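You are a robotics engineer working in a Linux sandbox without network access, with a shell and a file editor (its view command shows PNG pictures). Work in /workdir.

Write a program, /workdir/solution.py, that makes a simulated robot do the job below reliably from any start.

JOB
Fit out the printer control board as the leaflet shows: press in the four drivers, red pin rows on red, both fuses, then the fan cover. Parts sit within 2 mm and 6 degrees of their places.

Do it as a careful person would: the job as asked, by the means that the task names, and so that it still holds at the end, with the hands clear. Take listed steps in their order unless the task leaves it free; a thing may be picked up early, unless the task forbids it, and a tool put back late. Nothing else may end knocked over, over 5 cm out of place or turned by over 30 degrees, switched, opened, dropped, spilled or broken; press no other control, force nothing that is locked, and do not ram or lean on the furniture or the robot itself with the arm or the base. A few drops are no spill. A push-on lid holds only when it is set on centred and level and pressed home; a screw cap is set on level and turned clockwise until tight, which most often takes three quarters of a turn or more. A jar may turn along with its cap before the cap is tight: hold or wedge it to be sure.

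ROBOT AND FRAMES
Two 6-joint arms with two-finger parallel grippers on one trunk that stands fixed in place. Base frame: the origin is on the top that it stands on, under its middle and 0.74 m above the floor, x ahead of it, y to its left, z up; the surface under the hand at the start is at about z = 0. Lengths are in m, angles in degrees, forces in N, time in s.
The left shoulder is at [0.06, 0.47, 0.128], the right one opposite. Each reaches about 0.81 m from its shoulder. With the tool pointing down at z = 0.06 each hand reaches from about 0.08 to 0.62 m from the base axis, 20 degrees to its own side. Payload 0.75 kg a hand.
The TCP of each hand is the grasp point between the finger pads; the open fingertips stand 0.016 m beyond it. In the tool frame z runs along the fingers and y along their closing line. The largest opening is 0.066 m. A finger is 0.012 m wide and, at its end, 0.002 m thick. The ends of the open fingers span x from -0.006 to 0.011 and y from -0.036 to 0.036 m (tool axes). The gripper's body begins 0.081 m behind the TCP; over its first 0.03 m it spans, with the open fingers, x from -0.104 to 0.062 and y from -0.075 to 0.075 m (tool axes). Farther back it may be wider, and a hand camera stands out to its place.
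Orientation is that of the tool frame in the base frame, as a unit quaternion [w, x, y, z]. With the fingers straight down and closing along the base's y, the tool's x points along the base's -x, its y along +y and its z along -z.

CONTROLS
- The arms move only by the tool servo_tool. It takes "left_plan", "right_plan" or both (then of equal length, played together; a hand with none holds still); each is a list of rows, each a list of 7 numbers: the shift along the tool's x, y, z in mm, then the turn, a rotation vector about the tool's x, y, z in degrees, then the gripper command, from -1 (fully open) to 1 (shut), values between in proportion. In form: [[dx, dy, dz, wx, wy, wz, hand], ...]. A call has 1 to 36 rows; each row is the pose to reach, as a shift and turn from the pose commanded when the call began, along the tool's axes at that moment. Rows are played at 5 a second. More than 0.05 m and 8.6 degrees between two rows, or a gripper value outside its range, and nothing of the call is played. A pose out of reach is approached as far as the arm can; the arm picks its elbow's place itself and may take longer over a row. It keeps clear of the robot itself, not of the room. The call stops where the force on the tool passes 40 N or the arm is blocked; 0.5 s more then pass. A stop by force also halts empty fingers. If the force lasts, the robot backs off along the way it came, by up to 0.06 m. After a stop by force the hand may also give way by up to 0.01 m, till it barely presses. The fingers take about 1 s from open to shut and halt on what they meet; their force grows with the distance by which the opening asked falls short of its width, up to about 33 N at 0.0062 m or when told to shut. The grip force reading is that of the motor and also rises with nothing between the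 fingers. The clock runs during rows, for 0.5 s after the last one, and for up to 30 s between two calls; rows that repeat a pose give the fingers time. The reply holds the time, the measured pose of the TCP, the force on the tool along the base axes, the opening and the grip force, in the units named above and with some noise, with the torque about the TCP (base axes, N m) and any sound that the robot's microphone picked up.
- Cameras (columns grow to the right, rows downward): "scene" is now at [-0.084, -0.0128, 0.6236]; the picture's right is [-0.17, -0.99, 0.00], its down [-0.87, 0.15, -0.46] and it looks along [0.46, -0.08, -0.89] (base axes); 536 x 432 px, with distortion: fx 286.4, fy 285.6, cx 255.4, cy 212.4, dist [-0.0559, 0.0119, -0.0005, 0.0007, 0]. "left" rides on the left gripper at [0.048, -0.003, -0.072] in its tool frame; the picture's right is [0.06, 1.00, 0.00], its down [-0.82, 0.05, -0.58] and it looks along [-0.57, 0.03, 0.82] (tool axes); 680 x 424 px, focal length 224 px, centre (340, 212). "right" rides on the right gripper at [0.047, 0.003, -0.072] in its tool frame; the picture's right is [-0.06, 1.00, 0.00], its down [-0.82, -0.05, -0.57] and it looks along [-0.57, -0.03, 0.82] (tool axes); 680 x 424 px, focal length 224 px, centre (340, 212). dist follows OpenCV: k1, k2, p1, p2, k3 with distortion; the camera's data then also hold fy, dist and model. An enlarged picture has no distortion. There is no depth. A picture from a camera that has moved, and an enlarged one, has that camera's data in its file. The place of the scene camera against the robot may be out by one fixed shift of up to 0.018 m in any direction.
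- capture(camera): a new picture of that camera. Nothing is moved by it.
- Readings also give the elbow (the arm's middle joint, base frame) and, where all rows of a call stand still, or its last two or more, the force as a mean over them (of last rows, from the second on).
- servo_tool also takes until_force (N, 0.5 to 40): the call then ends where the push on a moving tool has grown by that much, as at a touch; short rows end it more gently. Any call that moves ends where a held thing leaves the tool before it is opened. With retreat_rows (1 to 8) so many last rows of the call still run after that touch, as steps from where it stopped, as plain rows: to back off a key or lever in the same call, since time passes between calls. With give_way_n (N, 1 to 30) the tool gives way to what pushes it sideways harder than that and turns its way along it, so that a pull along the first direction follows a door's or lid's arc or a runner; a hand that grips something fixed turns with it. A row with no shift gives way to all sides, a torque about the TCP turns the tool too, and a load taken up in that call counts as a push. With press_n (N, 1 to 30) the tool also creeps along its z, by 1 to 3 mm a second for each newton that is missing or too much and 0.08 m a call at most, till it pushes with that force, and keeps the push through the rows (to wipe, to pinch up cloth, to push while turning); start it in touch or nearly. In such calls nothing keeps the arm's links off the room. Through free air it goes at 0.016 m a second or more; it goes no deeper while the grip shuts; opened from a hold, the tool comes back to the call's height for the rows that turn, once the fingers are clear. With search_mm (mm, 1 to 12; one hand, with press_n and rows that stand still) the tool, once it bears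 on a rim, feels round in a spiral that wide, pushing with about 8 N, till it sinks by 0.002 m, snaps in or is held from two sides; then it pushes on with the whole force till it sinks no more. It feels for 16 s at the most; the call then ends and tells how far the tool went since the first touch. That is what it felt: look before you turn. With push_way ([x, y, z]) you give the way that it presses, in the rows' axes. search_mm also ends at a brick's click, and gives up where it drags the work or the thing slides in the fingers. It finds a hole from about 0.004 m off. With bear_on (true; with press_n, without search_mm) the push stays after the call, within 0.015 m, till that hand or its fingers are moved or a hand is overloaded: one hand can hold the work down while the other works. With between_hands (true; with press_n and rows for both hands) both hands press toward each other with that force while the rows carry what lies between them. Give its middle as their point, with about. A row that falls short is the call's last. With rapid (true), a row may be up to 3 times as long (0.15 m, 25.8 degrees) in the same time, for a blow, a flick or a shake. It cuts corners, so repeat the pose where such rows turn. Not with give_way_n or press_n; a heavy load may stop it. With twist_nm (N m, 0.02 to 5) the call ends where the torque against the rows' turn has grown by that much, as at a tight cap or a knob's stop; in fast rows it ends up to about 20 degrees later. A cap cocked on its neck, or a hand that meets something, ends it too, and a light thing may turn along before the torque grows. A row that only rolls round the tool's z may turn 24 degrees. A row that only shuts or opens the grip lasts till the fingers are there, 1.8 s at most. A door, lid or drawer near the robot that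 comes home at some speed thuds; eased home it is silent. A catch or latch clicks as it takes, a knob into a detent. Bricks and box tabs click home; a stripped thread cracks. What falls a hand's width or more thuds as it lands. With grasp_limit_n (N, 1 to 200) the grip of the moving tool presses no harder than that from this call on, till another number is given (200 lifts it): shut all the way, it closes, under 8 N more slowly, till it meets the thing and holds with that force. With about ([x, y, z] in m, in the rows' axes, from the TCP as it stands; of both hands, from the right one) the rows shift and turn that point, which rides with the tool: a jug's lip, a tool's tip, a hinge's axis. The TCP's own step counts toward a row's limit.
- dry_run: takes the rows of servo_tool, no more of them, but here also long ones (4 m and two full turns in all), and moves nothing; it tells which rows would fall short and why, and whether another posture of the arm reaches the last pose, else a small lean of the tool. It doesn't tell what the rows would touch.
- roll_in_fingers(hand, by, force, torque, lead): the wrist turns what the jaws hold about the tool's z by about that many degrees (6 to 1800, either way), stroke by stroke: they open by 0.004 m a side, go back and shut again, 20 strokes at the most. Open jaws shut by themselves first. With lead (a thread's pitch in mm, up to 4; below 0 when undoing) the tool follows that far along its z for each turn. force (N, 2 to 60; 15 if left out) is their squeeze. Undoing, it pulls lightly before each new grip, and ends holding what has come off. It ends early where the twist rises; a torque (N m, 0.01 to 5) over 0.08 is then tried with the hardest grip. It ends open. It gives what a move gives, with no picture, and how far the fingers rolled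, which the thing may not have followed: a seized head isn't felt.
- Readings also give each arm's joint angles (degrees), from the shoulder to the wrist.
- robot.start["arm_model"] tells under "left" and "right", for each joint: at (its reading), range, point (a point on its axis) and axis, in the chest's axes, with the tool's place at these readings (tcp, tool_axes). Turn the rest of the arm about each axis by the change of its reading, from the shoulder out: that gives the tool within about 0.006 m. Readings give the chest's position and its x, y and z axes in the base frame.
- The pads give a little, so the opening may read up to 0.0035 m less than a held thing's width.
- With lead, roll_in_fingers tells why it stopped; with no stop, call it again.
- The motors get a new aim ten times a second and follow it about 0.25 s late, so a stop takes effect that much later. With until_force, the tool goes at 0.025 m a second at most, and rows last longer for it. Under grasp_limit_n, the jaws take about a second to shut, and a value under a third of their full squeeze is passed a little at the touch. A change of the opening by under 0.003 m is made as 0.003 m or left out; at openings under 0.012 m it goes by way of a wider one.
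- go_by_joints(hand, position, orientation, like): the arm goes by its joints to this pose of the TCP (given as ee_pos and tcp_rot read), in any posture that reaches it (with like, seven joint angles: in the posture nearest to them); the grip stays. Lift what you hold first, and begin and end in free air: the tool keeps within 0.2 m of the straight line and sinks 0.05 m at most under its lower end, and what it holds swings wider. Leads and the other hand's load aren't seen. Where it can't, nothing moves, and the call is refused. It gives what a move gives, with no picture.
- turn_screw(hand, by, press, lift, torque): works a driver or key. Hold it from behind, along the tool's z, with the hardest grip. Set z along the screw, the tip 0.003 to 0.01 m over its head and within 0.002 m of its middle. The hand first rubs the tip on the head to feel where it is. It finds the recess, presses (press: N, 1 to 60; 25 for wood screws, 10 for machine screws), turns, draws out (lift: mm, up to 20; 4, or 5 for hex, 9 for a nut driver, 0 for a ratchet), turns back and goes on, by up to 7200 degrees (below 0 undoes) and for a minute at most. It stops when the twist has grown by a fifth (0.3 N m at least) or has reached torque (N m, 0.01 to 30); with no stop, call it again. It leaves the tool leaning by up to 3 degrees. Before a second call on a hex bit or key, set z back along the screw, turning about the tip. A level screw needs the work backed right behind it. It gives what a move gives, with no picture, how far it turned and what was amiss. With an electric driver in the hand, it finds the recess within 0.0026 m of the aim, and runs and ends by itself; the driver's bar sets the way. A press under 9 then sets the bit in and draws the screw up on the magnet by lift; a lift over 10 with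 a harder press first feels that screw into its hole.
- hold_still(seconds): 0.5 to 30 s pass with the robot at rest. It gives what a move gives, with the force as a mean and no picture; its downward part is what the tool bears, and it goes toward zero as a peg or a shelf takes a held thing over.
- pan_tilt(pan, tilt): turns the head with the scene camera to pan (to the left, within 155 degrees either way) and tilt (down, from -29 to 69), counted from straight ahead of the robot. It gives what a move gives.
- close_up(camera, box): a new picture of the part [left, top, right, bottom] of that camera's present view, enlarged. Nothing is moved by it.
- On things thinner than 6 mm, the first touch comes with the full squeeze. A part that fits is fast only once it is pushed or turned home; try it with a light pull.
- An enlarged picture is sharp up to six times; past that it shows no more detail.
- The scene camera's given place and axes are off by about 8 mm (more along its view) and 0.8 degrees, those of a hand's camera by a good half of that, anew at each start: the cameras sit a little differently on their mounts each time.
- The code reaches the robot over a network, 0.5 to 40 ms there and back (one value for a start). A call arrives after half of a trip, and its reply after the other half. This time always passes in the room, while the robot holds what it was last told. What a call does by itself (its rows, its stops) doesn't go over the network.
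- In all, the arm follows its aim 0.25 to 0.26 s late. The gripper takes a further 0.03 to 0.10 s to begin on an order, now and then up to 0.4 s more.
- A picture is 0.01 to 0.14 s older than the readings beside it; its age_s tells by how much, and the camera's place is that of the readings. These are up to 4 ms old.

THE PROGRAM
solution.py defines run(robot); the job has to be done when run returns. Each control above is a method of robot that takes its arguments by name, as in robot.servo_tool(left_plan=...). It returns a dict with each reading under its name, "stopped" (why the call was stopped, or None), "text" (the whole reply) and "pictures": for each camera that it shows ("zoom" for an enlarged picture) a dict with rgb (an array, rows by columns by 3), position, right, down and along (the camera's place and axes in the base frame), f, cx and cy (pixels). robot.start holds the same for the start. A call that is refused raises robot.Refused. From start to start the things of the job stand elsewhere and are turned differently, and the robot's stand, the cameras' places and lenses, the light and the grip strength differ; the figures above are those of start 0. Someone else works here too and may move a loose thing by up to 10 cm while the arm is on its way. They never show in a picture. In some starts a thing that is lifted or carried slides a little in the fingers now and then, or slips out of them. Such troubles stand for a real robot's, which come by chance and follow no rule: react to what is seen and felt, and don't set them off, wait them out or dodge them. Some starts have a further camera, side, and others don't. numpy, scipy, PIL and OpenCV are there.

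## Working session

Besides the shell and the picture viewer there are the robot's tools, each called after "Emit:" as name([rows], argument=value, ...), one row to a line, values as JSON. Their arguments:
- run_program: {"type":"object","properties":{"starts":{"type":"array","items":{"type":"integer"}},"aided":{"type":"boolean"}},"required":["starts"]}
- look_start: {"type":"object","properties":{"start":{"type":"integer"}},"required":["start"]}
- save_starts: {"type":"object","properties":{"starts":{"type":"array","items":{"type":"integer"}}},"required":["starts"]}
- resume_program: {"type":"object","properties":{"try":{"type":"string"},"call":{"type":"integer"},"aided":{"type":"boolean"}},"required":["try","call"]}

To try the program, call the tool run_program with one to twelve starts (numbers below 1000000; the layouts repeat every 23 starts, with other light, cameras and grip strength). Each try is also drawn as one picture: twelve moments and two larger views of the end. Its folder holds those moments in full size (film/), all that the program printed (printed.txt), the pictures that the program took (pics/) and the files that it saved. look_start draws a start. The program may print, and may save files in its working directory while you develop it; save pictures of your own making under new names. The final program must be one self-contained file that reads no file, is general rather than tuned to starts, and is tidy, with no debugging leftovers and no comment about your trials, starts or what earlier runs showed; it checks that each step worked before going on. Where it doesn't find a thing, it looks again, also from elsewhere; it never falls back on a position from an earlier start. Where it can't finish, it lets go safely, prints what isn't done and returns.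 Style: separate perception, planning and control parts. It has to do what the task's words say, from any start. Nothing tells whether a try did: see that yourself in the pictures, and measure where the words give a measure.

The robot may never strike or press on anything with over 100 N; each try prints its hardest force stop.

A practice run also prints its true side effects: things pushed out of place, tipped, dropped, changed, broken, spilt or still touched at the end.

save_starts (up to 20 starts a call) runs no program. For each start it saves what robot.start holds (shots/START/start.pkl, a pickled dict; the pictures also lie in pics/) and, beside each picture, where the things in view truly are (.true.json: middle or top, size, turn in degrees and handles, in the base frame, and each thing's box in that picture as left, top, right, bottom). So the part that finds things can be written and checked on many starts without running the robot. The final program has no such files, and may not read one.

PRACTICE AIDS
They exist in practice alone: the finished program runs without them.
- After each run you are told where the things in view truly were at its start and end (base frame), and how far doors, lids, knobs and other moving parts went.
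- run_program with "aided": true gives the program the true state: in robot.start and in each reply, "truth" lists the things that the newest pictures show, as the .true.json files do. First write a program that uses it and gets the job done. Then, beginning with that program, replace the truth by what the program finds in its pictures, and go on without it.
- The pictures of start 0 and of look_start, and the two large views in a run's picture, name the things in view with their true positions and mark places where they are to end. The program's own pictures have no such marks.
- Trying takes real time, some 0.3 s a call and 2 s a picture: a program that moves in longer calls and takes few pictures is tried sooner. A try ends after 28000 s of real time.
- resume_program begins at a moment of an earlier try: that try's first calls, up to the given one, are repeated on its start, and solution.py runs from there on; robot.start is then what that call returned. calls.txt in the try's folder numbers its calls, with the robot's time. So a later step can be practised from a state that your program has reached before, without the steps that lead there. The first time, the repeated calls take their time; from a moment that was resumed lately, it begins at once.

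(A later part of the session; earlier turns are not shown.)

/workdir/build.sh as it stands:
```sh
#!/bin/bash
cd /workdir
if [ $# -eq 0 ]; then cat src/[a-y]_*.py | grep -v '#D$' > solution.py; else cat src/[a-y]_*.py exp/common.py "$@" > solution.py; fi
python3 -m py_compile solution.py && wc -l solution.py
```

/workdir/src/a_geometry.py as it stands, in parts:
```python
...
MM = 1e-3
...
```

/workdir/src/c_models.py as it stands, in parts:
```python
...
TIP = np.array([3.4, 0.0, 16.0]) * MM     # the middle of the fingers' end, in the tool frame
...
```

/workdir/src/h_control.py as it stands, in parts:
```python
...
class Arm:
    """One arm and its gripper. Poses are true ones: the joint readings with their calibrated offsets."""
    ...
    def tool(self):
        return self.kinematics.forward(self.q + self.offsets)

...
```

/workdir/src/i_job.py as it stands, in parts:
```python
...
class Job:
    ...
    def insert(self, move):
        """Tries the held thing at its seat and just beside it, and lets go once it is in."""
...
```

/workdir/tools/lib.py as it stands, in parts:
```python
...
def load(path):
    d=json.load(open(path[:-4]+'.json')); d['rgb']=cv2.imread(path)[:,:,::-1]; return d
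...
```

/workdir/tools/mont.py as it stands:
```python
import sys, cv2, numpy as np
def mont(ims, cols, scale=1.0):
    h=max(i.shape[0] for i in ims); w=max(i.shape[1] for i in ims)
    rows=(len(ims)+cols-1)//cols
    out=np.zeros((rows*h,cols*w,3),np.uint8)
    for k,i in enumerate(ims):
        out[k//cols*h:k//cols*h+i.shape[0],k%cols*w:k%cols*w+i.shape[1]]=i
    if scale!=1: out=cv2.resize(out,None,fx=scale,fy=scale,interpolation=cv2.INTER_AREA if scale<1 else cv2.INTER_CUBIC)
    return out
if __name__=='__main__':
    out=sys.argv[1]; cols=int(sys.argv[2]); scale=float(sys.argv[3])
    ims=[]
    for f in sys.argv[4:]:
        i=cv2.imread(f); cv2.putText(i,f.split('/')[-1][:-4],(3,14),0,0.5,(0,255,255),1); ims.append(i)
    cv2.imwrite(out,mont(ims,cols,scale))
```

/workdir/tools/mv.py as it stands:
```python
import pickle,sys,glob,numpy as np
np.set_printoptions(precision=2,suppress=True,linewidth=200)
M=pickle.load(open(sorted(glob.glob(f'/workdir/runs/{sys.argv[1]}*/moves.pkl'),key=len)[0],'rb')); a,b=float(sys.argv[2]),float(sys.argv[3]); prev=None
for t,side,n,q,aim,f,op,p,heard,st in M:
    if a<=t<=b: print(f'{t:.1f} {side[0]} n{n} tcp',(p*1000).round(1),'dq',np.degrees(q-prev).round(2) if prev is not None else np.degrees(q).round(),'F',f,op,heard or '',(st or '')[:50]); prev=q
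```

```bash
cd /workdir; cat runs/055_start107/notes.txt | grep -v "^held\|^doubt\|^take\|^again\|^board" | sed 's/  */ /g' | cut -c1-190 | uniq -c | head -40; python3 tools/mv.py 055_start107 1100 1165 | cut -c1-150 | head -60; ls runs/055_start107/*.jpg | head; ls runs/055_start107/pics | head -30
```

```text
      1 stands [1.46 2.83 2.88] [-2.13 16.26 1.63]
      1 stands [1.83 2.16 3.19] [-3.4 14.69 4.03]
      1 CENTRE 0.016
      1 TROUBLE 1129.8 the blue fuse is not where it was
      1 survey [] faC(303,182,24.0;99,90) blF(288,43,11.7;-104,87)
      1 blF(288,43,11.7;-104,87) right grip0 tilt -8->-7 to blF(240,-350,2.2;0,87) cost 8.12
      1 cover 26.33 0.0 [0.71 1.7 7.31] 1218.1
      1 PICK STALLED 26.33 0.0
      1 blF(286,43,13.1;-119,89) right grip0 tilt 33->31 to blF(150,-280,2.2;0,87) cost 8.16
      1 cover 17.073 0.0 [1.8 2.25 9.52] 1248.7
      1 PICK STALLED 17.073 0.0
      1 blF(287,43,11.9;-51,88) right grip0 tilt 4->5 to blF(250,-300,2.2;140,87) cost 9.58
      1 cover 31.809 0.0 [0.74 1.01 7.56] 1279.7
      1 PICK STALLED 31.809 0.0
      1 blF(286,43,13.0;-105,88) right grip0 tilt 20->19 to blF(200,-310,2.2;0,87) cost 9.35
      1 cover 21.766 0.0 [2.28 1.67 9.43] 1310.3
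      1 PICK STALLED 21.766 0.0
      1 blF(287,43,11.8;-47,88) right grip0 tilt 40->39 to blF(150,-280,2.2;140,87) cost 10.43
      1 cover 16.317 0.0 [0.37 2.14 9.5 ] 1335.8
      1 PICK STALLED 16.317 0.0
      1 blF(287,43,12.0;-54,86) right grip0 tilt 6->5 to blF(250,-300,2.2;140,87) cost 11.05
      1 cover 31.809 0.0 [0.98 0.28 8.08] 1367.3
      1 PICK STALLED 31.809 0.0
      1 blF(286,43,12.9;-102,88) right grip0 tilt 16->15 to blF(240,-350,2.2;-60,87) cost 11.07
      1 cover 24.275 0.0 [2.09 2.03 8.64] 1395.8
      1 PICK STALLED 24.275 0.0
      1 blF(287,42,11.9;-53,88) right grip0 tilt 44->43 to blF(150,-280,2.2;140,87) cost 11.90
      1 cover 16.369 0.0 [ 2.31 2.13 12.02] 1419.9
      1 PICK STALLED 16.369 0.0
      1 blF(287,43,12.0;-57,87) right grip0 tilt 5->5 to blF(250,-300,2.2;140,87) cost 12.69
      1 cover 31.809 0.0 [0.69 2.15 7.73] 1449.8
      1 PICK STALLED 31.809 0.0
      1 survey [] faC(304,182,24.0;-76,90) blF(288,43,12.6;-71,87)
      1 blF(288,43,12.6;-71,87) right grip0 tilt -19->-19 to blF(150,-280,2.2;20,87) cost 12.86
      1 cover 15.831 0.0 [-0.05 1.79 7.02] 1539.1
      1 PICK STALLED 15.831 0.0
      1 blF(285,43,14.8;-14,86) right grip0 tilt 46->47 to blF(150,-280,2.2;160,87) cost 11.29
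      1 cover 16.867 0.0 [ 0.27 4.98 10.35] 1570.7
      1 PICK STALLED 16.867 0.0
      1 blF(287,44,11.7;-54,87) right grip0 tilt 3->3 to blF(250,-300,2.2;0,87) cost 14.38
1102.0 r n5 tcp [ 269.8 -420.6  197.8] dq [ 14. -27. 121.  -3.  84.  13.] F [-0.4  1.2  3.3] 0.066  
1107.3 l n20 tcp [271.6  28.1  88.2] dq [ -76.5    55.38  -46.42   -3.36   -7.71 -168.72] F [-3.7  8.5 -0.6] 0.066  
1111.8 l n17 tcp [278.3  27.1  85.9] dq [ 0.56  1.33 -1.8   0.26  1.08 90.38] F [-3.9  7.5 -0.4] 0.066  
1113.0 l n1 tcp [278.4  27.   86. ] dq [ 0.    0.02 -0.06  0.    0.04  0.  ] F [ 1.  -1.2  0.3] 0.066  
1114.3 l n2 tcp [278.3  27.   86.1] dq [-0.01 -0.03  0.04 -0.   -0.04 -0.  ] F [ 0.8 -1.1  0.5] 0.032  
1116.2 l n7 tcp [277.3  26.6  44.7] dq [-0.14  2.03  4.78  0.01 -7.49 -0.01] F [ 1.9 -2.1  2.9] 0.032  
1116.9 l n1 tcp [276.9  26.8  41. ] dq [-0.03  0.4   0.06  0.01 -0.17  0.06] F [-2.4  3.4  1.4] 0.032  
1117.6 l n1 tcp [276.8  27.   39.8] dq [ 0.07  0.13  0.   -0.18  0.02  0.12] F [ 0.5  1.5 -1.9] 0.032  
1119.0 l n2 tcp [276.9  27.1  40. ] dq [-0.   -0.01 -0.03  0.05  0.06 -0.01] F [-0.1  0.6  0.7] 0.0163  
1119.7 l n1 tcp [276.9  27.1  40. ] dq [0. 0. 0. 0. 0. 0.] F [ 2.4 -4.2 -0.2] 0.0163  
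1120.8 l n2 tcp [276.9  27.2  40. ] dq [ 0.   -0.01  0.01  0.    0.01  0.  ] F [ 2.7 -3.9  0.8] 0.0323  
1123.7 l n12 tcp [276.8  27.6  87. ] dq [ 0.06 -3.03 -4.18 -0.14  7.16  0.14] F [-0.6  1.2 -4.8] 0.0323  
1124.5 l n1 tcp [276.8  27.2  87.3] dq [-0.02 -0.01 -0.04  0.02 -0.06 -0.01] F [ 1.2 -1.3  1.1] 0.0323  
1125.8 l n2 tcp [277.   26.9  87.3] dq [ 0.   -0.05  0.08  0.   -0.21  0.01] F [ 3.  -5.9  1.5] 0.066  
1129.8 l n17 tcp [274.   30.9  86.8] dq [ -0.2   -1.05   1.88   0.24  -0.93 -90.38] F [ 1.4 -3.  -2.4] 0.066  
1130.7 r n1 tcp [ 269.3 -420.7  195.2] dq [ 76.2  -54.93  46.06   3.07   8.02 168.44] F [-0.5 -1.  -4.3] 0.066  
1131.6 r n2 tcp [ 269.4 -420.6  195.4] dq [-0.02 -0.03 -0.02  0.04 -0.02 -0.01] F [ 0.1 -1.8 -3.2] 0.066  
1132.3 l n1 tcp [273.9  30.7  87.5] dq [ -76.21   54.88  -46.06   -3.1    -8.   -168.45] F [ 3.3 -4.8  1.4] 0.066  
1133.2 l n2 tcp [273.8  30.8  87.4] dq [-0.01 -0.01  0.04 -0.   -0.04 -0.  ] F [ 2.1 -4.5  1.3] 0.066  
1139.7 l n29 tcp [290.1 120.4 193. ] dq [  4.93 -11.35  -1.91   5.2   21.88 184.45] F [ 2.3 -6.3  0.2] 0.066  
1141.9 l n8 tcp [294.7 259.7 191.6] dq [ 12.89 -20.71  27.62   1.67  -7.85  12.16] F [ 4.7 -5.4  3.1] 0.066  
1146.6 l n17 tcp [400.3 120.8 189.5] dq [  3.31  36.98 -53.1  -14.06  16.31 -87.59] F [-10.6   8.2  -6.1] 0.066  
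1148.9 l n7 tcp [300.3 122.8 192.3] dq [ -3.98  -9.86  18.81 -11.61   0.52  -5.17] F [ 8.8 -9.1  1.7] 0.066  
1151.5 l n10 tcp [170.  -19.  189.6] dq [-21.42  13.63 -22.41  -5.39   0.39 -23.86] F [-5.7 14.2 -5. ] 0.066  
1155.9 l n18 tcp [269.  421.7 198.9] dq [ 55.47 -64.76  76.99  23.97 -20.77  60.61] F [ 6.2 -1.2  3.9] 0.066  
1160.6 r n17 tcp [ 291.4 -139.5  190.4] dq [ 69.35  42.61 -43.59  -1.98   7.94 -17.69] F [-4.1 -8.6 -3.5] 0.066  
1162.8 r n8 tcp [ 289.3 -270.4  190.8] dq [-11.76 -20.25  25.78  -2.04  -7.31 -11.04] F [4.7 5.5 2.2] 0.066  
runs/055_start107/seat1107.jpg
runs/055_start107/seat1112.jpg
runs/055_start107/take1218.jpg
runs/055_start107/take1249.jpg
runs/055_start107/take1280.jpg
runs/055_start107/take1310.jpg
runs/055_start107/take1336.jpg
runs/055_start107/take1367.jpg
runs/055_start107/take1396.jpg
runs/055_start107/take1420.jpg
1000_left.json
1000_left.png
1002_left.json
1002_left.png
1003_zoom.json
1003_zoom.png
1004_zoom.json
1004_zoom.png
1005_zoom.json
1005_zoom.png
1007_left.json
1007_left.png
1008_zoom.json
1008_zoom.png
1009_zoom.json
1009_zoom.png
1011_left.json
1011_left.png
1013_left.json
1013_left.png
1014_zoom.json
1014_zoom.png
1015_zoom.json
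1015_zoom.png
1020_right.json
1020_right.png
1022_right.json
1022_right.png
1024_right.json
1024_right.png
```

```bash
cd /workdir && grep -n " 108[0-9]\.[0-9] s" runs/053_start107/calls.txt | cut -d: -f2 | tr '\n' ';'; python3 - <<'E'
import sys,glob,cv2
sys.path.insert(0,'/workdir/tools')
from mont import mont
d='/workdir/runs/055_start107/'
F=[d+f for f in ('seat1112.jpg','take1218.jpg','take1280.jpg','take1336.jpg')]
cv2.imwrite('/workdir/v/a.png',mont([cv2.imread(f) for f in F],2,0.8))
E
```

```text
892 1080.5 s close_up;893 1080.5 s close_up;894 1081.4 s servo_tool;895 1082.1 s servo_tool;896 1082.8 s servo_tool;897 1083.5 s servo_tool;898 1084.2 s servo_tool;899 1085.0 s servo_tool;900 1085.7 s servo_tool;901 1086.4 s servo_tool;902 1086.4 s capture;903 1086.4 s close_up;904 1087.3 s close_up;905 1087.3 s close_up;906 1088.2 s servo_tool;907 1089.3 s servo_tool;
```

View /workdir/v/a.png

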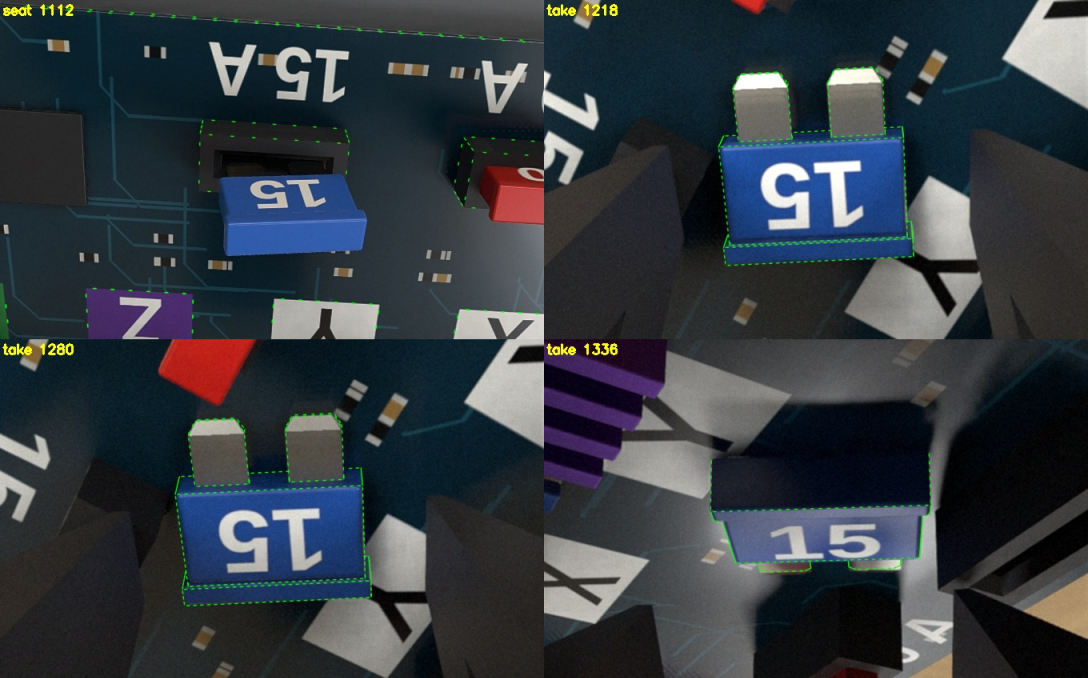

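```bash
cd /workdir && python3 - <<'E'
import pickle,numpy as np
mv=pickle.load(open('/workdir/runs/053_start107/moves.pkl','rb')); d=pickle.load(open('/workdir/runs/053_start107/scene1105.pkl','rb'))
aim=[m[4] for m in mv if abs(m[0]-1088.2)<0.1][0]
open('/workdir/exp/rel.py','w').write(f'''
def run(robot):
    arm=Arm(robot,'right'); arm.offsets=np.array({d['arms'][0][1].tolist()}); arm.aim=np.array({aim.tolist()}); arm.command=1.0
    foot=TIP+np.array([-8,0,9])*MM
    def tr(s):
        r=robot.capture(camera='right'); t=[x for x in r['truth'] if 'blue blade' in x['name']]
        print(s,(arm.tool[:3,3]*1000).round(1),arm.force,arm.opening,arm.reply.get('heard') or '',{{k:v for k,v in t[0].items() if k in('centre','tilt','yaw','turn')}} if t else None)
    tr('start')
    VARIANT
''')
E
cat > /tmp/variant.sh <<'E'
#!/bin/bash
cd /workdir; python3 - "$1" <<'P'
import sys
open('/workdir/exp/rel_v.py','w').write(open('/workdir/exp/rel.py').read().replace('VARIANT',sys.argv[1]))
P
./build.sh exp/rel_v.py
E
chmod +x /tmp/variant.sh; /tmp/variant.sh "arm.relax(); tr('relaxed'); arm.command=1-2*28/66; arm.play([arm.aim]); tr('open'); robot.hold_still(seconds=3); tr('wait'); arm.line(shifted(arm.tool,Z*8*MM),4*MM); tr('lift8'); arm.line(shifted(arm.tool,Z*37*MM),5*MM); tr('lift')"
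```

```text
2343 solution.py
```

Emit:
resume_program(try="053_start107", call=905, aided=true)

```text
start 107: the program ran to its end; ended at 1097 s after 11 calls; force stops 0; side effects: none; picture: runs/056_start107/film.png
truly, at the start (base frame, m): white motor driver middle [0.085, -0.079, 0.008], turned -68.0 degrees; white motor driver middle [0.189, 0.098, 0.008], turned 112.0 degrees; purple motor driver middle [0.431, 0.014, 0.008], turned -170.0 degrees; green motor driver middle [0.238, -0.263, 0.008], turned -72.0 degrees; red blade fuse middle [0.328, -0.175, 0.002], turned -99.0 degrees; blue blade fuse middle [0.174, -0.014, 0.002], turned -10.0 degrees; fan cover middle [0.304, 0.179, 0.024], turned -7.0 degrees; yellow air duct middle [0.364, 0.281, 0.011], turned -90.0 degrees; green air duct middle [0.42, 0.291, 0.011], turned -90.0 degrees; fuse holder middle [0.235, -0.148, 0.006], turned -90.0 degrees; fan shroud middle [0.39, 0.36, 0.023], turned -90.0 degrees; control board leaflet middle [0.578, -0.083, 0.133], turned -87.0 degrees; carriage front plate middle [0.27, 0.375, 0.014], turned -90.0 degrees; hot end middle [0.403, 0.425, 0.011], turned -90.0 degrees; hot end clamp middle [0.425, 0.49, 0.013], turned -90.0 degrees; wheel spacer middle [0.217, 0.499, 0.005], turned 90.0 degrees
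truly, at the end (base frame, m): white motor driver middle [0.328, 0.068, 0.025], turned -90.0 degrees; white motor driver middle [0.328, 0.036, 0.025], turned -90.0 degrees; purple motor driver middle [0.328, 0.004, 0.025], turned -90.0 degrees; green motor driver middle [0.328, -0.028, 0.025], turned -90.0 degrees; red blade fuse middle [0.276, 0.065, 0.022], turned 90.0 degrees; blue blade fuse middle [0.278, 0.027, 0.027], turned 92.0 degrees; fan cover middle [0.304, 0.179, 0.024], turned -7.0 degrees; fuse holder middle [0.235, -0.148, 0.006], turned -90.0 degrees; carriage front plate middle [0.27, 0.375, 0.014], turned -90.0 degrees; wheel spacer middle [0.217, 0.499, 0.005], turned 90.0 degrees; fan shroud middle [0.39, 0.36, 0.023], turned -90.0 degrees; hot end middle [0.403, 0.425, 0.011], turned -90.0 degrees; wheel spacer middle [0.217, 0.543, 0.005], turned 90.0 degrees; carriage back plate middle [0.31, 0.565, 0.027], turned -90.0 degrees; yellow air duct middle [0.364, 0.281, 0.011], turned -90.0 degrees; hot end clamp middle [0.425, 0.49, 0.013], turned -90.0 degrees
start [262.9  28.   41.5] [ 4.1 10.2 12.5] 0.018  {'centre': [0.276, 0.026, 0.027], 'yaw': 90.0, 'tilt': 5}
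relaxed [263.1  28.   41.5] [-1.1  1.7  0.9] 0.018  {'centre': [0.276, 0.026, 0.027], 'yaw': 90.0, 'tilt': 5}
open [263.3  28.1  41.7] [-0.3  3.1 -0.7] 0.0282  {'centre': [0.278, 0.027, 0.027], 'yaw': 92.0, 'tilt': 18}
wait [263.3  28.1  41.7] [-0.3  3.1 -0.7] 0.0282  {'centre': [0.278, 0.027, 0.027], 'yaw': 92.0, 'tilt': 18}
lift8 [263.8  28.2  51.5] [-0.3 -0.3 -5.3] 0.0282  {'centre': [0.278, 0.027, 0.027], 'yaw': 92.0, 'tilt': 18}
lift [263.7  27.9  90.6] [ 0.  -0.6 -4.7] 0.0282  {'centre': [0.278, 0.027, 0.027], 'yaw': 92.0, 'tilt': 18}
```

```bash
cd /workdir && /tmp/variant.sh "q=arm.joints_for(shifted(arm.tool,-2*MM*Z))
    for f in (5,7,9,11,13,15):
        arm.lean(q,foot,f); tr(f'lean{f}')
        if arm.snaps: break
    arm.relax(); tr('relaxed'); arm.command=1-2*28/66; arm.play([arm.aim]); tr('open'); arm.line(shifted(arm.tool,Z*45*MM),5*MM); tr('lift')"
```

```text
2347 solution.py
```

Emit:
resume_program(try="053_start107", call=905, aided=true)

```text
start 107: the program ran to its end; ended at 1093 s after 9 calls; force stops 0; side effects: none; picture: runs/057_start107/film.png
truly, at the start (base frame, m): white motor driver middle [0.085, -0.079, 0.008], turned -68.0 degrees; white motor driver middle [0.189, 0.098, 0.008], turned 112.0 degrees; purple motor driver middle [0.431, 0.014, 0.008], turned -170.0 degrees; green motor driver middle [0.238, -0.263, 0.008], turned -72.0 degrees; red blade fuse middle [0.328, -0.175, 0.002], turned -99.0 degrees; blue blade fuse middle [0.174, -0.014, 0.002], turned -10.0 degrees; fan cover middle [0.304, 0.179, 0.024], turned -7.0 degrees; yellow air duct middle [0.364, 0.281, 0.011], turned -90.0 degrees; green air duct middle [0.42, 0.291, 0.011], turned -90.0 degrees; fuse holder middle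 [0.235, -0.148, 0.006], turned -90.0 degrees; fan shroud middle [0.39, 0.36, 0.023], turned -90.0 degrees; control board leaflet middle [0.578, -0.083, 0.133], turned -87.0 degrees; carriage front plate middle [0.27, 0.375, 0.014], turned -90.0 degrees; hot end middle [0.403, 0.425, 0.011], turned -90.0 degrees; hot end clamp middle [0.425, 0.49, 0.013], turned -90.0 degrees; wheel spacer middle [0.217, 0.499, 0.005], turned 90.0 degrees
truly, at the end (base frame, m): white motor driver middle [0.328, 0.068, 0.025], turned -90.0 degrees; white motor driver middle [0.328, 0.036, 0.025], turned -90.0 degrees; purple motor driver middle [0.328, 0.004, 0.025], turned -90.0 degrees; green motor driver middle [0.328, -0.028, 0.025], turned -90.0 degrees; red blade fuse middle [0.276, 0.065, 0.022], turned 90.0 degrees; blue blade fuse middle [0.276, 0.025, 0.023], turned 89.0 degrees; fan cover middle [0.304, 0.179, 0.024], turned -7.0 degrees; fuse holder middle [0.235, -0.148, 0.006], turned -90.0 degrees; carriage front plate middle [0.27, 0.375, 0.014], turned -90.0 degrees; wheel spacer middle [0.217, 0.499, 0.005], turned 90.0 degrees; fan shroud middle [0.39, 0.36, 0.023], turned -90.0 degrees; hot end middle [0.403, 0.425, 0.011], turned -90.0 degrees; wheel spacer middle [0.217, 0.543, 0.005], turned 90.0 degrees; carriage back plate middle [0.31, 0.565, 0.027], turned -90.0 degrees; yellow air duct middle [0.364, 0.281, 0.011], turned -90.0 degrees; hot end clamp middle [0.425, 0.49, 0.013], turned -90.0 degrees
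start [262.9  28.1  41.5] [ 3.2 10.8 11.9] 0.018  {'centre': [0.276, 0.026, 0.027], 'yaw': 90.0, 'tilt': 5}
lean5 [262.2  27.4  37.6] [ 3.2  5.9 13.2] 0.018 snap {'centre': [0.276, 0.025, 0.023], 'yaw': 89.0, 'tilt': 2}
relaxed [262.4  27.3  37.6] [ 0.3 -3.1 -3.3] 0.018  {'centre': [0.276, 0.025, 0.023], 'yaw': 89.0, 'tilt': 2}
open [262.4  27.   37.8] [-0.2 -3.8 -1.5] 0.0279  {'centre': [0.276, 0.025, 0.023], 'yaw': 89.0, 'tilt': 2}
lift [262.4  27.3  85.7] [ 1.1  0.  -3.4] 0.0279  {'centre': [0.276, 0.025, 0.023], 'yaw': 89.0, 'tilt': 2}
```

```bash
cd /workdir && cat build.sh && wc -l src/*.py && cat src/i_job.py
```

```text
#!/bin/bash
cd /workdir
if [ $# -eq 0 ]; then cat src/[a-y]_*.py | grep -v '#D$' > solution.py; else cat src/[a-y]_*.py exp/common.py "$@" > solution.py; fi
python3 -m py_compile solution.py && wc -l solution.py
   167 src/a_geometry.py
   312 src/b_vision.py
   170 src/c_models.py
   210 src/d_cameras.py
   366 src/e_scene.py
   316 src/f_planning.py
   218 src/h_control.py
   515 src/i_job.py
  2274 total


# ======================================================================================
# Control: the job
# ======================================================================================

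ACTIONS, TROUBLES = 40, 6      # how many actions a step may take, and how many may go wrong, before it is given up


class Job:
    def __init__(self, robot):
        self.robot = robot  #D
        self.faults = (Interrupted, robot.Refused, ValueError, cv2.error)      # the last two: a fit that breaks down
        self.arms = [Arm(robot, side) for side in ("right", "left")]
        self.eyes = {arm: Eye(robot, arm) for arm in self.arms}
        self.calibration = Calibration(list(self.eyes.values()))
        self.scene = None
        self.working = None       # the arm that is over the table
        self.carrying = None      # the move whose thing is in the fingers
        self.upset = True         # whether the table has to be looked over anew
        self.searches = 0         # how often a part that was needed has not been found
        self.last_site = 0 * Z    # where a part was last worked on

    # ---- getting about -----------------------------------------------------------------

    def park(self, arm):
        self.travel(arm, pointing_down([0.27, arm.outward * 0.42, 0.2]), switch=False)

    def travel(self, arm, goal, carried=None, switch=True):
        """Takes a hand through free air to a pose, once the other arm is out of the way."""
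        if switch and self.working is not arm:
            if self.working:
                self.park(self.working)
            self.working, arm.aim = arm, None      # a stop of either arm resets what both are commanded
        way = plan_way(arm, self.scene.relief(), goal, carried) if self.scene else [arm.joints_for(goal)]
        if way is None:
            raise Interrupted("no free way")
        arm.follow(way)
        if gap(arm.tool, goal)[0] > 11 * MM:
            note('TRAVEL OFF', gap(arm.tool, goal), goal[:3, 3])  #D
            arm.synchronise()
            arm.follow(way[-1:])

    def view_from(self, arm, tool):
        """A view from a tool pose, or None if the arm cannot get there."""
        if arm.reach(tool)[1] < 0.07 or crowding(arm, tool) > 0:
            return None
        around = np.array([shifted(tool, step * 15 * MM) for step in (0 * Z, X, -X, Y, -Y)])
        if self.scene and np.min(clearances(self.scene.relief(), around, arm.WIDEST)) < 20 * MM:
            return None
        try:
            self.travel(arm, tool)
        except Interrupted as trouble:
            print(f"Leaving out a view: {trouble}")
            return None
        return self.eyes[arm].look()

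    # ---- finding things ----------------------------------------------------------------

    def calibrate(self):
        """Finds the board and, from several views of it and of the fingers, each arm's true posture."""
        for arm in self.arms:
            self.park(arm)
        for arm, eye in self.eyes.items():
            side, calibration = arm.outward, self.calibration
            for x, y, yaw in ((0.29, 0.03, 90), (0.29, 0.14, 90), (0.3, 0.08, 0), (0.2, 0.08, 30), (0.38, 0.08, 150)):
                view = self.view_from(arm, pointing_down([x, side * y, 0.2], -side * yaw))
                fit = view and (search_board(view) if calibration.board is None
                                else sight_board(view, calibration.board, 45 * MM))
                if fit:
                    calibration.add(eye, view.q, BOARD, fit)
                    break
            else:
                raise Interrupted("the board was not found")
            sightings = 0
            for x, y, yaw in ((0.16, 0.2, 60), (0.2, 0.28, 60), (0.24, 0.2, 90), (0.2, 0.14, 120), (0.34, 0.2, 45)):
                view = self.view_from(arm, pointing_down([x, side * y, 0.12], -side * yaw, -20))
                shape, fit = sight_fingers(view) if view else (None, None)
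                if fit and fit.quality > 0.5:
                    calibration.add(eye, None, shape, fit)
                    sightings += 1 if fit.quality > 0.7 else 0.5
                if sightings >= 1.5:
                    break
            for yaw, tilt in ((90, 35), (135, 0), (180, -35), (180, 20), (45, 10), (0, 30), (-45, -30), (-90, -40)):
                view = self.view_from(arm, eye.aimed_at(calibration.board[:3, 3], 0.22, -side * yaw, tilt))
                fit = view and sight_board(view, calibration.board, 25 * MM)
                if fit:
                    calibration.add(eye, view.q, BOARD, fit)
        self.scene = Scene(self.calibration.board, robot_blocks([arm.kinematics.shoulder for arm in self.arms]))

    def survey(self):
        """Looks over the table for the loose parts and for whatever else stands there."""
        scene, views = self.scene, []
        scene.loose, scene.doubtful = [], []
        for arm in sorted(self.arms, key=lambda arm: arm is not self.working):
            rows = (-0.02, 0.12, 0.26) if arm.outward > 0 else (-0.14, -0.27, -0.4)
            outlooks = ([(0.29, y, -arm.outward * 90, -10) for y in rows]
                        + [(0.4, rows[1], 0, -10), (0.3, rows[1], 0, -25), (0.17, rows[0], 0, -25)])
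            for x, y, yaw, tilt in outlooks:
                view = self.view_from(arm, pointing_down([x, y, 0.19], yaw, tilt))
                if view:
                    scene.take_in(view)
                    view.picture.forget()
                    views.append(view)
        scene.clutter = Relief.carve(views, scene.blocks())
        for arm in self.arms:
            arm.elbow_room = max(scene.bench_edge(arm.outward) - abs(arm.kinematics.shoulder[1]) - 0.025, 0.075)
        if scene.missing():
            for large in (True, False):
                self.search(large)
            scene.clutter = Relief.carve(views, scene.blocks())

    def views_of(self, spot, distance, count):
        """Views of a spot from different sides, by the nearer arm first; each survey begins on another side."""
        sides = np.roll([(90, -15), (0, -20), (180, -20), (-90, -30), (45, 20)], -self.searches, axis=0)
        arms = sorted(self.arms, key=lambda arm: np.linalg.norm(arm.kinematics.shoulder - spot))
        views = (self.view_from(arm, self.eyes[arm].aimed_at(spot, distance + farther, -arm.outward * yaw, tilt))
                 for farther in (0, 0.07) for arm in arms for yaw, tilt in sides)
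        return itertools.islice(filter(None, views), count)

    def search(self, large):
        """Looks closely at the board and at all that the survey left in doubt, till no part of a size is missing."""
        scene = self.scene
        sites = [[spot] for spot in scene.doubts(large)]
        sites.insert(0 if scene.over_board(self.last_site, 30 * MM) else 2, scene.board_spots(large))
        for spots in sites:
            middle = np.mean(spots, axis=0)
            views = self.views_of(middle, 0.24 if large else 0.15 if len(spots) == 1 else 0.18, 2)
            while any(model.large == large for model in scene.missing()) and (view := next(views, None)):
                note('doubt', middle * 1000)  #D
                if middle[2] > 0:
                    scene.examine_seats(view, large)
                nearest = sorted(spots, key=lambda spot: np.linalg.norm(spot - self.last_site))
                if any([scene.examine(view, spot, large, any_pose=True) for spot in nearest]):
                    break

    def find_again(self, view, thing, seat=None):
        """Updates the pose of a loose thing, which may stand in a seat, from a view."""
        self.last_site, view, model = thing.middle, self.scene.screened(view), thing.model
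        place = track(view, model, thing.place, 14 * MM) if seat is None else sight_in_seat(view, model, seat)
        if place is None:
            raise Interrupted(f"the {model.name} is not where it was")
        thing.place = settled(model, place, view.camera)

    def true_seat(self, view, seat):
        """A seat as a view of the board shows it, which evens out what the calibration left over."""
        board = self.scene.board
        for thing in self.scene.seated:
            view = view.past(thing.model.shape, thing.place)
        pictures = [view.enlarge(apply(board, BOARD.corners)), view.enlarge(seat[:3, 3], 25 * MM)]
        fit = view.fit(BOARD, board, pictures, (3, 2, 1.5, 1, 0.6, 0.5), belief(1.0, 0.4))
        support, _ = edge_support(BOARD, fit.place, pictures[0], view.hidden)
        seen = view.camera @ fit.place @ inverse(board) @ seat
        note('board', round(support, 2), fit.count, (seen[:3, 3] - seat[:3, 3]) * 1000, np.degrees(rotvec(seen @ inverse(seat))))  #D
        keep(view, BOARD, fit.place, pictures[1], 'seat')  #D
        return seen if support > 0.45 and fit.count > 60 else seat

    # ---- handling ----------------------------------------------------------------------

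    def approach(self, move):
        """From above the grasp, finds the thing anew. Returns whether it lay about where it was thought to."""
        arm, thing, before, was_in = move.arm, move.thing, move.thing.place, self.scene.in_own_seat(move.thing)
        self.travel(arm, shifted(thing.place @ move.grasp(), Z * RISE))
        self.find_again(self.eyes[arm].look(), thing)
        distance, angle = gap(before, thing.place)
        note('again', distance * 1000, angle)  #D
        return distance < 10 * MM and angle < 8 and self.scene.in_own_seat(thing) == was_in

    def reach_round(self, move):
        """Lowers the open fingers round the thing and sees how it lies there. Returns whether it can be pinched."""
        arm, thing, grasp = move.arm, move.thing, move.grasp()
        goal = thing.place @ grasp
        corner = min(finger_points(0, (16,)), key=lambda point: goal[2, :3] @ point) * [1, 0, 1]
        arm.grip(move.grasps.opening)
        arm.hover(goal, corner, 6 * MM)
        arm.line_up(goal, corner, 0.6 * MM, 1.5, 4)
        level = apply(goal, corner)[2]
        flat = np.ptp(thing.corners[:, 2]) < 11 * MM and level < thing.corners[:, 2].min() + 1.5 * MM
        arm.feel_down(corner, level - 3 * MM * flat, 2 * MM, 1.3)
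        view = self.scene.screened(self.eyes[arm].look())
        picture = view.enlarge(thing.corners, 7 * MM)
        place = close_fit(view, picture, thing.model, thing.place)
        if place is not None:
            thing.place = place
        elif move.seating and not thing.model.large:
            note('PICK UNSEEN')  #D
            return False
        move.imprint = Imprint(view, picture, thing)
        planned, reached = (move.grasps.covered(tool[:3, 3], tool[:3, :3])
                            for tool in (grasp, inverse(thing.place) @ arm.tool))
        note('cover', planned, reached, (apply(arm.tool, corner) - apply(goal, corner)) * 1000, arm.reply['t'])  #D
        if reached < (0.6 if move.seating else 0.35) * planned: note('PICK STALLED', planned, reached)  #D
        return reached >= (0.6 if move.seating else 0.35) * planned

    def pick(self, move):
        """Takes the thing and lifts it. Returns whether the fingers got it by the faces that they were meant to."""
        arm, thing, axis = move.arm, move.thing, move.grasps.grip.axis
        in_reach = self.reach_round(move)
        if in_reach:
            arm.grip(0)
        if not (in_reach and -5 * MM < arm.opening - move.grasps.width < 1.7 * MM):
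            if arm.command > 0.9: note('PICK WIDTH', arm.opening)  #D
            self.back_off(arm, move.grasps.opening)
            return False
        held = inverse(arm.tool) @ thing.place
        middle = apply(held, move.grasps.face.mean(0))
        move.held = pose(align(held[:3, axis] * np.sign(held[1, axis]), Y), middle * [1, 0, 1]) @ shifted(held, -middle)
        self.scene.loose.remove(thing)
        self.carrying, thing.snapped = move, False
        arm.line(shifted(arm.tool, Z * RISE))
        return True

    @staticmethod
    def back_off(arm, opening):
        """Opens the fingers so far and lifts them clear."""
        arm.grip(opening)
        arm.line(shifted(arm.tool, Z * RISE), 5 * MM)
        arm.grip(arm.WIDEST)

    def check_hold(self, move):
        """Makes sure that the thing is in the fingers and sees whether it has slid. Returns the view."""
        arm, model = move.arm, move.thing.model
        if not move.holding:
            raise Interrupted(f"the {model.name} is not in the fingers")
        view = self.eyes[arm].look()
        now, agreement = move.imprint.locate(self.scene.screened(view), move.held)
        note('held', arm.opening, agreement, (apply(now, model.shape.middle) - apply(move.held, model.shape.middle)) * 1000, np.degrees(rotvec(now @ inverse(move.held))))  #D
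        if agreement > 0.45:
            move.held = now
        elif move.seating:
            raise Interrupted(f"the {model.name} is not seen in the fingers")
        return view.past(model.shape, view.tool @ move.held)

    def bring(self, move, place):
        """Carries the held thing to above a pose."""
        self.last_site = place[:3, 3]
        self.travel(move.arm, shifted(place @ inverse(move.held), Z * RISE),
                    apply(move.held, move.thing.model.shape.corners))

    def let_go(self, move):
        move.thing.place = move.arm.tool @ move.held
        self.scene.loose.append(move.thing)
        self.carrying = None
        self.back_off(move.arm, move.grasps.opening)

    def set_down(self, move, place):
        """Lowers the held thing, from above a pose, till it rests, and lets go."""
        arm, point = move.arm, apply(move.held, move.thing.model.shape.middle)
        goal = place @ inverse(move.held)
        arm.hover(goal, point, 7 * MM)
        arm.feel_down(point, apply(goal, point)[2] + 3 * MM, patience=2.5)
        arm.feel_down(point, apply(goal, point)[2] - 4 * MM)
        note('down', (apply(arm.tool, point) - apply(goal, point)) * 1000)  #D
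        self.let_go(move)
        thing = move.thing
        if thing.corners[:, 2].min() < 3 * MM:
            thing.place = thing.model.resting(thing.model.nearest_rest(thing.place), 0, thing.middle * [1, 1, 0])

    def aim_at_seat(self, move, offset):
        """Lines the held thing up just over its seat. Returns the seat as seen, or None if the arm does not get there.

        The offset runs along the camera's view, where it is least sure, and across it.
        """
        arm, model = move.arm, move.thing.model
        for tolerance in (0.8 * MM, 0.3 * MM):
            seat = self.true_seat(self.check_hold(move), move.end)
            if min(clearances(self.scene.relief(), seat @ inverse(move.held), move.grasps.opening)) < -3 * MM:
                raise Interrupted(f"the {model.name} has slid too far in the fingers")
            entry = seat @ pose(None, Z * (model.lead_in - 1 * MM)) @ inverse(move.held)
            entry = shifted(entry, offset[0] * np.cross(entry[:3, 1], Z) + offset[1] * entry[:3, 1])
            if arm.height(move.foot) > seat[2, 3] + 8 * MM:
                arm.hover(entry, move.foot, 4.5 * MM, 5 * MM)
            miss = arm.line_up(entry, move.foot, tolerance)
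        note('miss', offset * 1000, miss * 1000)  #D
        return seat if miss < 1.2 * MM else None

    def feel_in(self, move, seat):
        """Lowers the held thing into its seat, as far as it goes with a light push. Returns whether it is in."""
        arm, model, snaps = move.arm, move.thing.model, move.arm.snaps

        def standing():
            """How far the thing is beside its seat, and above it."""
            foot = apply(inverse(seat) @ arm.tool, move.foot)
            return np.linalg.norm(foot[:2]), foot[2] + model.lead_in

        arm.feel_down(move.foot, seat[2, 3] - model.lead_in + model.catch - 1 * MM, 1.5 * MM, 1.2)
        rep = lambda: apply(inverse(seat) @ arm.tool, move.foot) * 1000 + Z * model.lead_in * 1000  #D
        steps = [rep()]  #D
        for force in (3, 5) if model.slender else (3, 5, 7):
            beside, above = standing()
            if beside < 3.5 * MM and (above > model.catch or model.slender and force == 3):
                arm.lean(arm.q, move.foot, force)
                steps.append(rep())  #D
        note('insert', np.zeros(3), *steps, arm.reply.get('heard'))  #D
        if model.slender and standing()[1] < 5.5 * MM:
            seat = self.true_seat(self.check_hold(move), move.end)
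            note('after', rep(), np.degrees(rotvec(inverse(seat) @ arm.tool @ move.held)))  #D
        beside, above = standing()
        fell_past = model.slender and above < 1.8 * MM and beside > 2.2 * MM
        return arm.snaps > snaps or beside < 3.5 * MM and above < 4.7 * MM and not fell_past

    def insert(self, move):
        """Tries the held thing at its seat and just beside it, and lets go once it is in."""
        arm, thing = move.arm, move.thing
        for offset in np.array([(0, 0), (0, 0), (1.2, 0), (-1.2, 0), (0, 1), (0, -1)]) * MM:
            seat, snaps = self.aim_at_seat(move, offset), arm.snaps
            if seat is not None and self.feel_in(move, seat):
                thing.snapped = arm.snaps > snaps
                self.let_go(move)
                thing.place = shifted(move.end, Z * (0 if thing.snapped else 2 * MM))
                return
            snap(self, arm, f'in{arm.reply["t"]:.0f}')  #D
            held_up = arm.height(move.foot) - move.end[2, 3]
            arm.relax()
            arm.line(shifted(arm.tool, Z * 30 * MM), 5 * MM)
            if seat is None:
                arm.synchronise()
            elif held_up > 10 * MM:
                raise Interrupted(f"something is in the way of the {thing.model.name}")
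        raise Interrupted(f"the {thing.model.name} does not go in")

    def inspect(self, arm, thing, seat):
        """Looks at a thing from over its seat. Returns the seat as seen, or None if the thing does not stand in it."""
        view = self.eyes[arm].look()
        self.find_again(view, thing, seat)
        seen = self.true_seat(view.past(thing.model.shape, thing.place), seat)
        P = inverse(seen) @ thing.place  #D
        note('stands', P[:3, 3] * 1000, np.degrees(rotvec(P)))  #D
        thing.place = seat @ inverse(seen) @ thing.place
        return seen if stands_in(thing, seat) else None

    def go_over(self, thing, seat, height, yaw, opening):
        """Takes a hand over a part in its seat and inspects it.

        Returns the arm and the pose with its fingertips at a height over the seat; or no pose if the part is not in.
        """
        arm, goal = plan_press(self.arms, self.scene.relief([thing]), seat, height, yaw, opening)
        arm.misses.append(goal)
        self.travel(arm, shifted(goal, Z * RISE))
        seen = self.inspect(arm, thing, seat)
        arm.misses.pop()
        return arm, None if seen is None else shifted(goal, seen[:3, 3] - seat[:3, 3])

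    @staticmethod
    def come_down(arm, goal, opening, beyond=0.0):
        """Lowers the fingertips to a goal, or by so much beyond it, unless they are held up sooner."""
        arm.grip(opening)
        arm.hover(goal, TIP, 6 * MM)
        arm.line_up(goal, TIP, 0.7 * MM, 2.0, 3)
        arm.feel_down(TIP, apply(goal, TIP)[2] - beyond)

    @staticmethod
    def bear_down(arm, thing, hardest):
        """Pushes ever harder till the thing has snapped home and had a firm push. Returns how low the tips got."""
        q, snaps, lowest = arm.q, arm.snaps, arm.height(TIP)
        steps = [apply(arm.tool, TIP)]  #D
        for force in range(7, hardest + 1, 3):
            had_snapped, overloaded = thing.snapped, False
            try:
                arm.lean(q, TIP, force)
            except Interrupted:
                overloaded = True
            steps.append(apply(arm.tool, TIP))  #D
            thing.snapped, lowest = had_snapped or arm.snaps > snaps, min(lowest, arm.height(TIP))
            if overloaded: note('PRESS STOP', force)  #D
            if overloaded:
                return lowest
            if had_snapped and force > 15 or np.linalg.norm(arm.force) > hardest + 6:
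                break
        note('press', steps[0] * 1000, (np.array(steps)[1:, 2] - steps[0][2]) * 1000, force, thing.snapped, arm.opening, (steps[-1] - steps[0]) * 1000)  #D
        arm.lean(q, TIP, 0, 3)
        return lowest

    def centre(self, thing, seat):
        """Brings a slender thing to the middle of its slot by pinching its ends."""
        opening = 32 * MM
        arm, goal = self.go_over(thing, seat, 7 * MM, 0, opening)
        if goal is not None:
            self.come_down(arm, goal, opening)
            arm.grip(0)
            note('CENTRE', arm.opening)  #D
            self.back_off(arm, opening)

    def push_in(self, thing, seat):
        """Pushes in a slender thing that stands in its seat, holding it by its flat faces so that it cannot tip."""
        opening = 24 * MM
        arm, goal = self.go_over(thing, seat, 7 * MM, 90, opening)
        if goal is not None and (thing.would_tip or abs(apply(inverse(seat), thing.middle)[1]) > 1.5 * MM):
            self.centre(thing, seat)
            arm, goal = self.go_over(thing, seat, 7 * MM, 90, opening)
        if goal is not None:
            self.come_down(arm, goal, opening)
            arm.grip(0)
            if arm.opening > 1.5 * MM:
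                self.bear_down(arm, thing, 22)
            self.back_off(arm, opening)

    def press(self, thing, seat):
        """Presses on a thing that stands in its seat. Returns whether it is home."""
        arm, goal = self.go_over(thing, seat, thing.model.shape.corners[:, 2].max() + 2 * MM, 0, 0.0)
        if goal is None or thing.would_tip:
            return False
        self.come_down(arm, goal, 0.0, 5 * MM)
        left = self.bear_down(arm, thing, 28) - apply(goal, TIP)[2] + 2 * MM
        note('left', left * 1000)  #D
        arm.line(shifted(arm.tool, Z * RISE))
        arm.grip(arm.WIDEST)
        return self.inspect(arm, thing, seat) is not None and -3 * MM < left < 2.5 * MM

    def put_back(self):
        """Sets down what is still held, where it came from or else on a free spot, and opens the hands."""
        move = self.carrying
        if move and move.holding:
            place = plan_set_aside(move, self.scene.relief()) if move.turned_back else move.thing.place
            move.turned_back = True
            self.bring(move, place)
            self.set_down(move, place)
        self.carrying = None
        for arm in self.arms:
            arm.grip(arm.WIDEST)

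    def recover(self):
        """Gets back to empty hands and a known table."""
        self.put_back()
        if self.scene is None:
            self.calibrate()
        self.survey()
        self.upset = False
        note('survey', [m.name for m in self.scene.missing()], ' '.join(tell(t) for t in self.scene.loose))  #D

    # ---- the steps ---------------------------------------------------------------------

    def shift(self, move):
        """Carries out a move, unless the thing turns out to lie otherwise than planned for.

        Its grasp counts as a miss until it has proved good, so that another one is tried after a failure.
        """
        note(tell(move.thing), tellm(move))  #D
        misses, grasp = move.arm.misses, move.grasp()
        misses.append(move.thing.place @ grasp)
        if not self.approach(move):
            misses.pop()
            return
        if not self.pick(move):
            return
        if not move.thing.model.large:
            self.scene.distrust(move.thing.middle)
        self.check_hold(move)
        self.bring(move, move.end)
        if move.seating:
            misses.append(move.end @ grasp)
            self.insert(move)
        else:
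            self.check_hold(move)
            self.set_down(move, move.end)
            misses.pop()

    def advance(self, model, seat):
        """Takes the next action toward seating a part."""
        scene = self.scene
        if not scene.of(model):
            self.searches += 1
            raise Interrupted(f"the {model.name} was not found")
        for thing in scene.of(model):
            if stands_in(thing, seat):
                if thing.would_tip or model.slender and not thing.snapped:
                    self.push_in(thing, seat)
                if stands_in(thing, seat) and self.press(thing, seat):
                    scene.loose.remove(thing)
                    scene.seated.append(Thing(model, seat, snapped=True))
                    for arm in self.arms:
                        arm.misses.clear()
                    note('DONE', model.name, self.working.reply['t'])  #D
                return
        move = plan_step(scene, self.arms, model, seat)
        if move is None:
            raise Interrupted(f"the {model.name} cannot be reached")
        self.shift(move)

    def open_steps(self):
        return self.scene.open_steps() if self.scene else STEPS

    def work(self):
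        """Works through the steps in their order, till all are done or one has gone wrong too often."""
        fewest, actions, troubles = len(STEPS), 0, 0
        while self.open_steps() and actions < ACTIONS and troubles <= TROUBLES:
            actions += 1
            try:
                if self.upset or actions % 10 == 0:
                    self.recover()
                self.advance(*self.open_steps()[0][1:])
            except self.faults as trouble:
                print(f"Looking again: {trouble}")
                note('TROUBLE', self.working.reply['t'], trouble); self.scene and save_scene(self, f"scene{self.working.reply['t']:04.0f}.pkl")  #D
                self.upset, troubles = True, troubles + 1
            if len(self.open_steps()) < fewest:
                fewest, actions, troubles = len(self.open_steps()), 0, 0

    def withdraw(self):
        """Leaves both hands empty and clear of the work."""
        for action in (self.put_back, *(functools.partial(self.park, arm) for arm in self.arms)):
            for _ in range(3):
                try:
                    action()
                    break
                except self.faults as trouble:
                    print(f"While withdrawing: {trouble}")


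def run(robot):
    job = Job(robot)
    job.work()
    job.withdraw()
    left = [label for label, _, _ in job.open_steps()]
    print("Not done: " + ", ".join(left) if left else "All parts are pressed home.")
```

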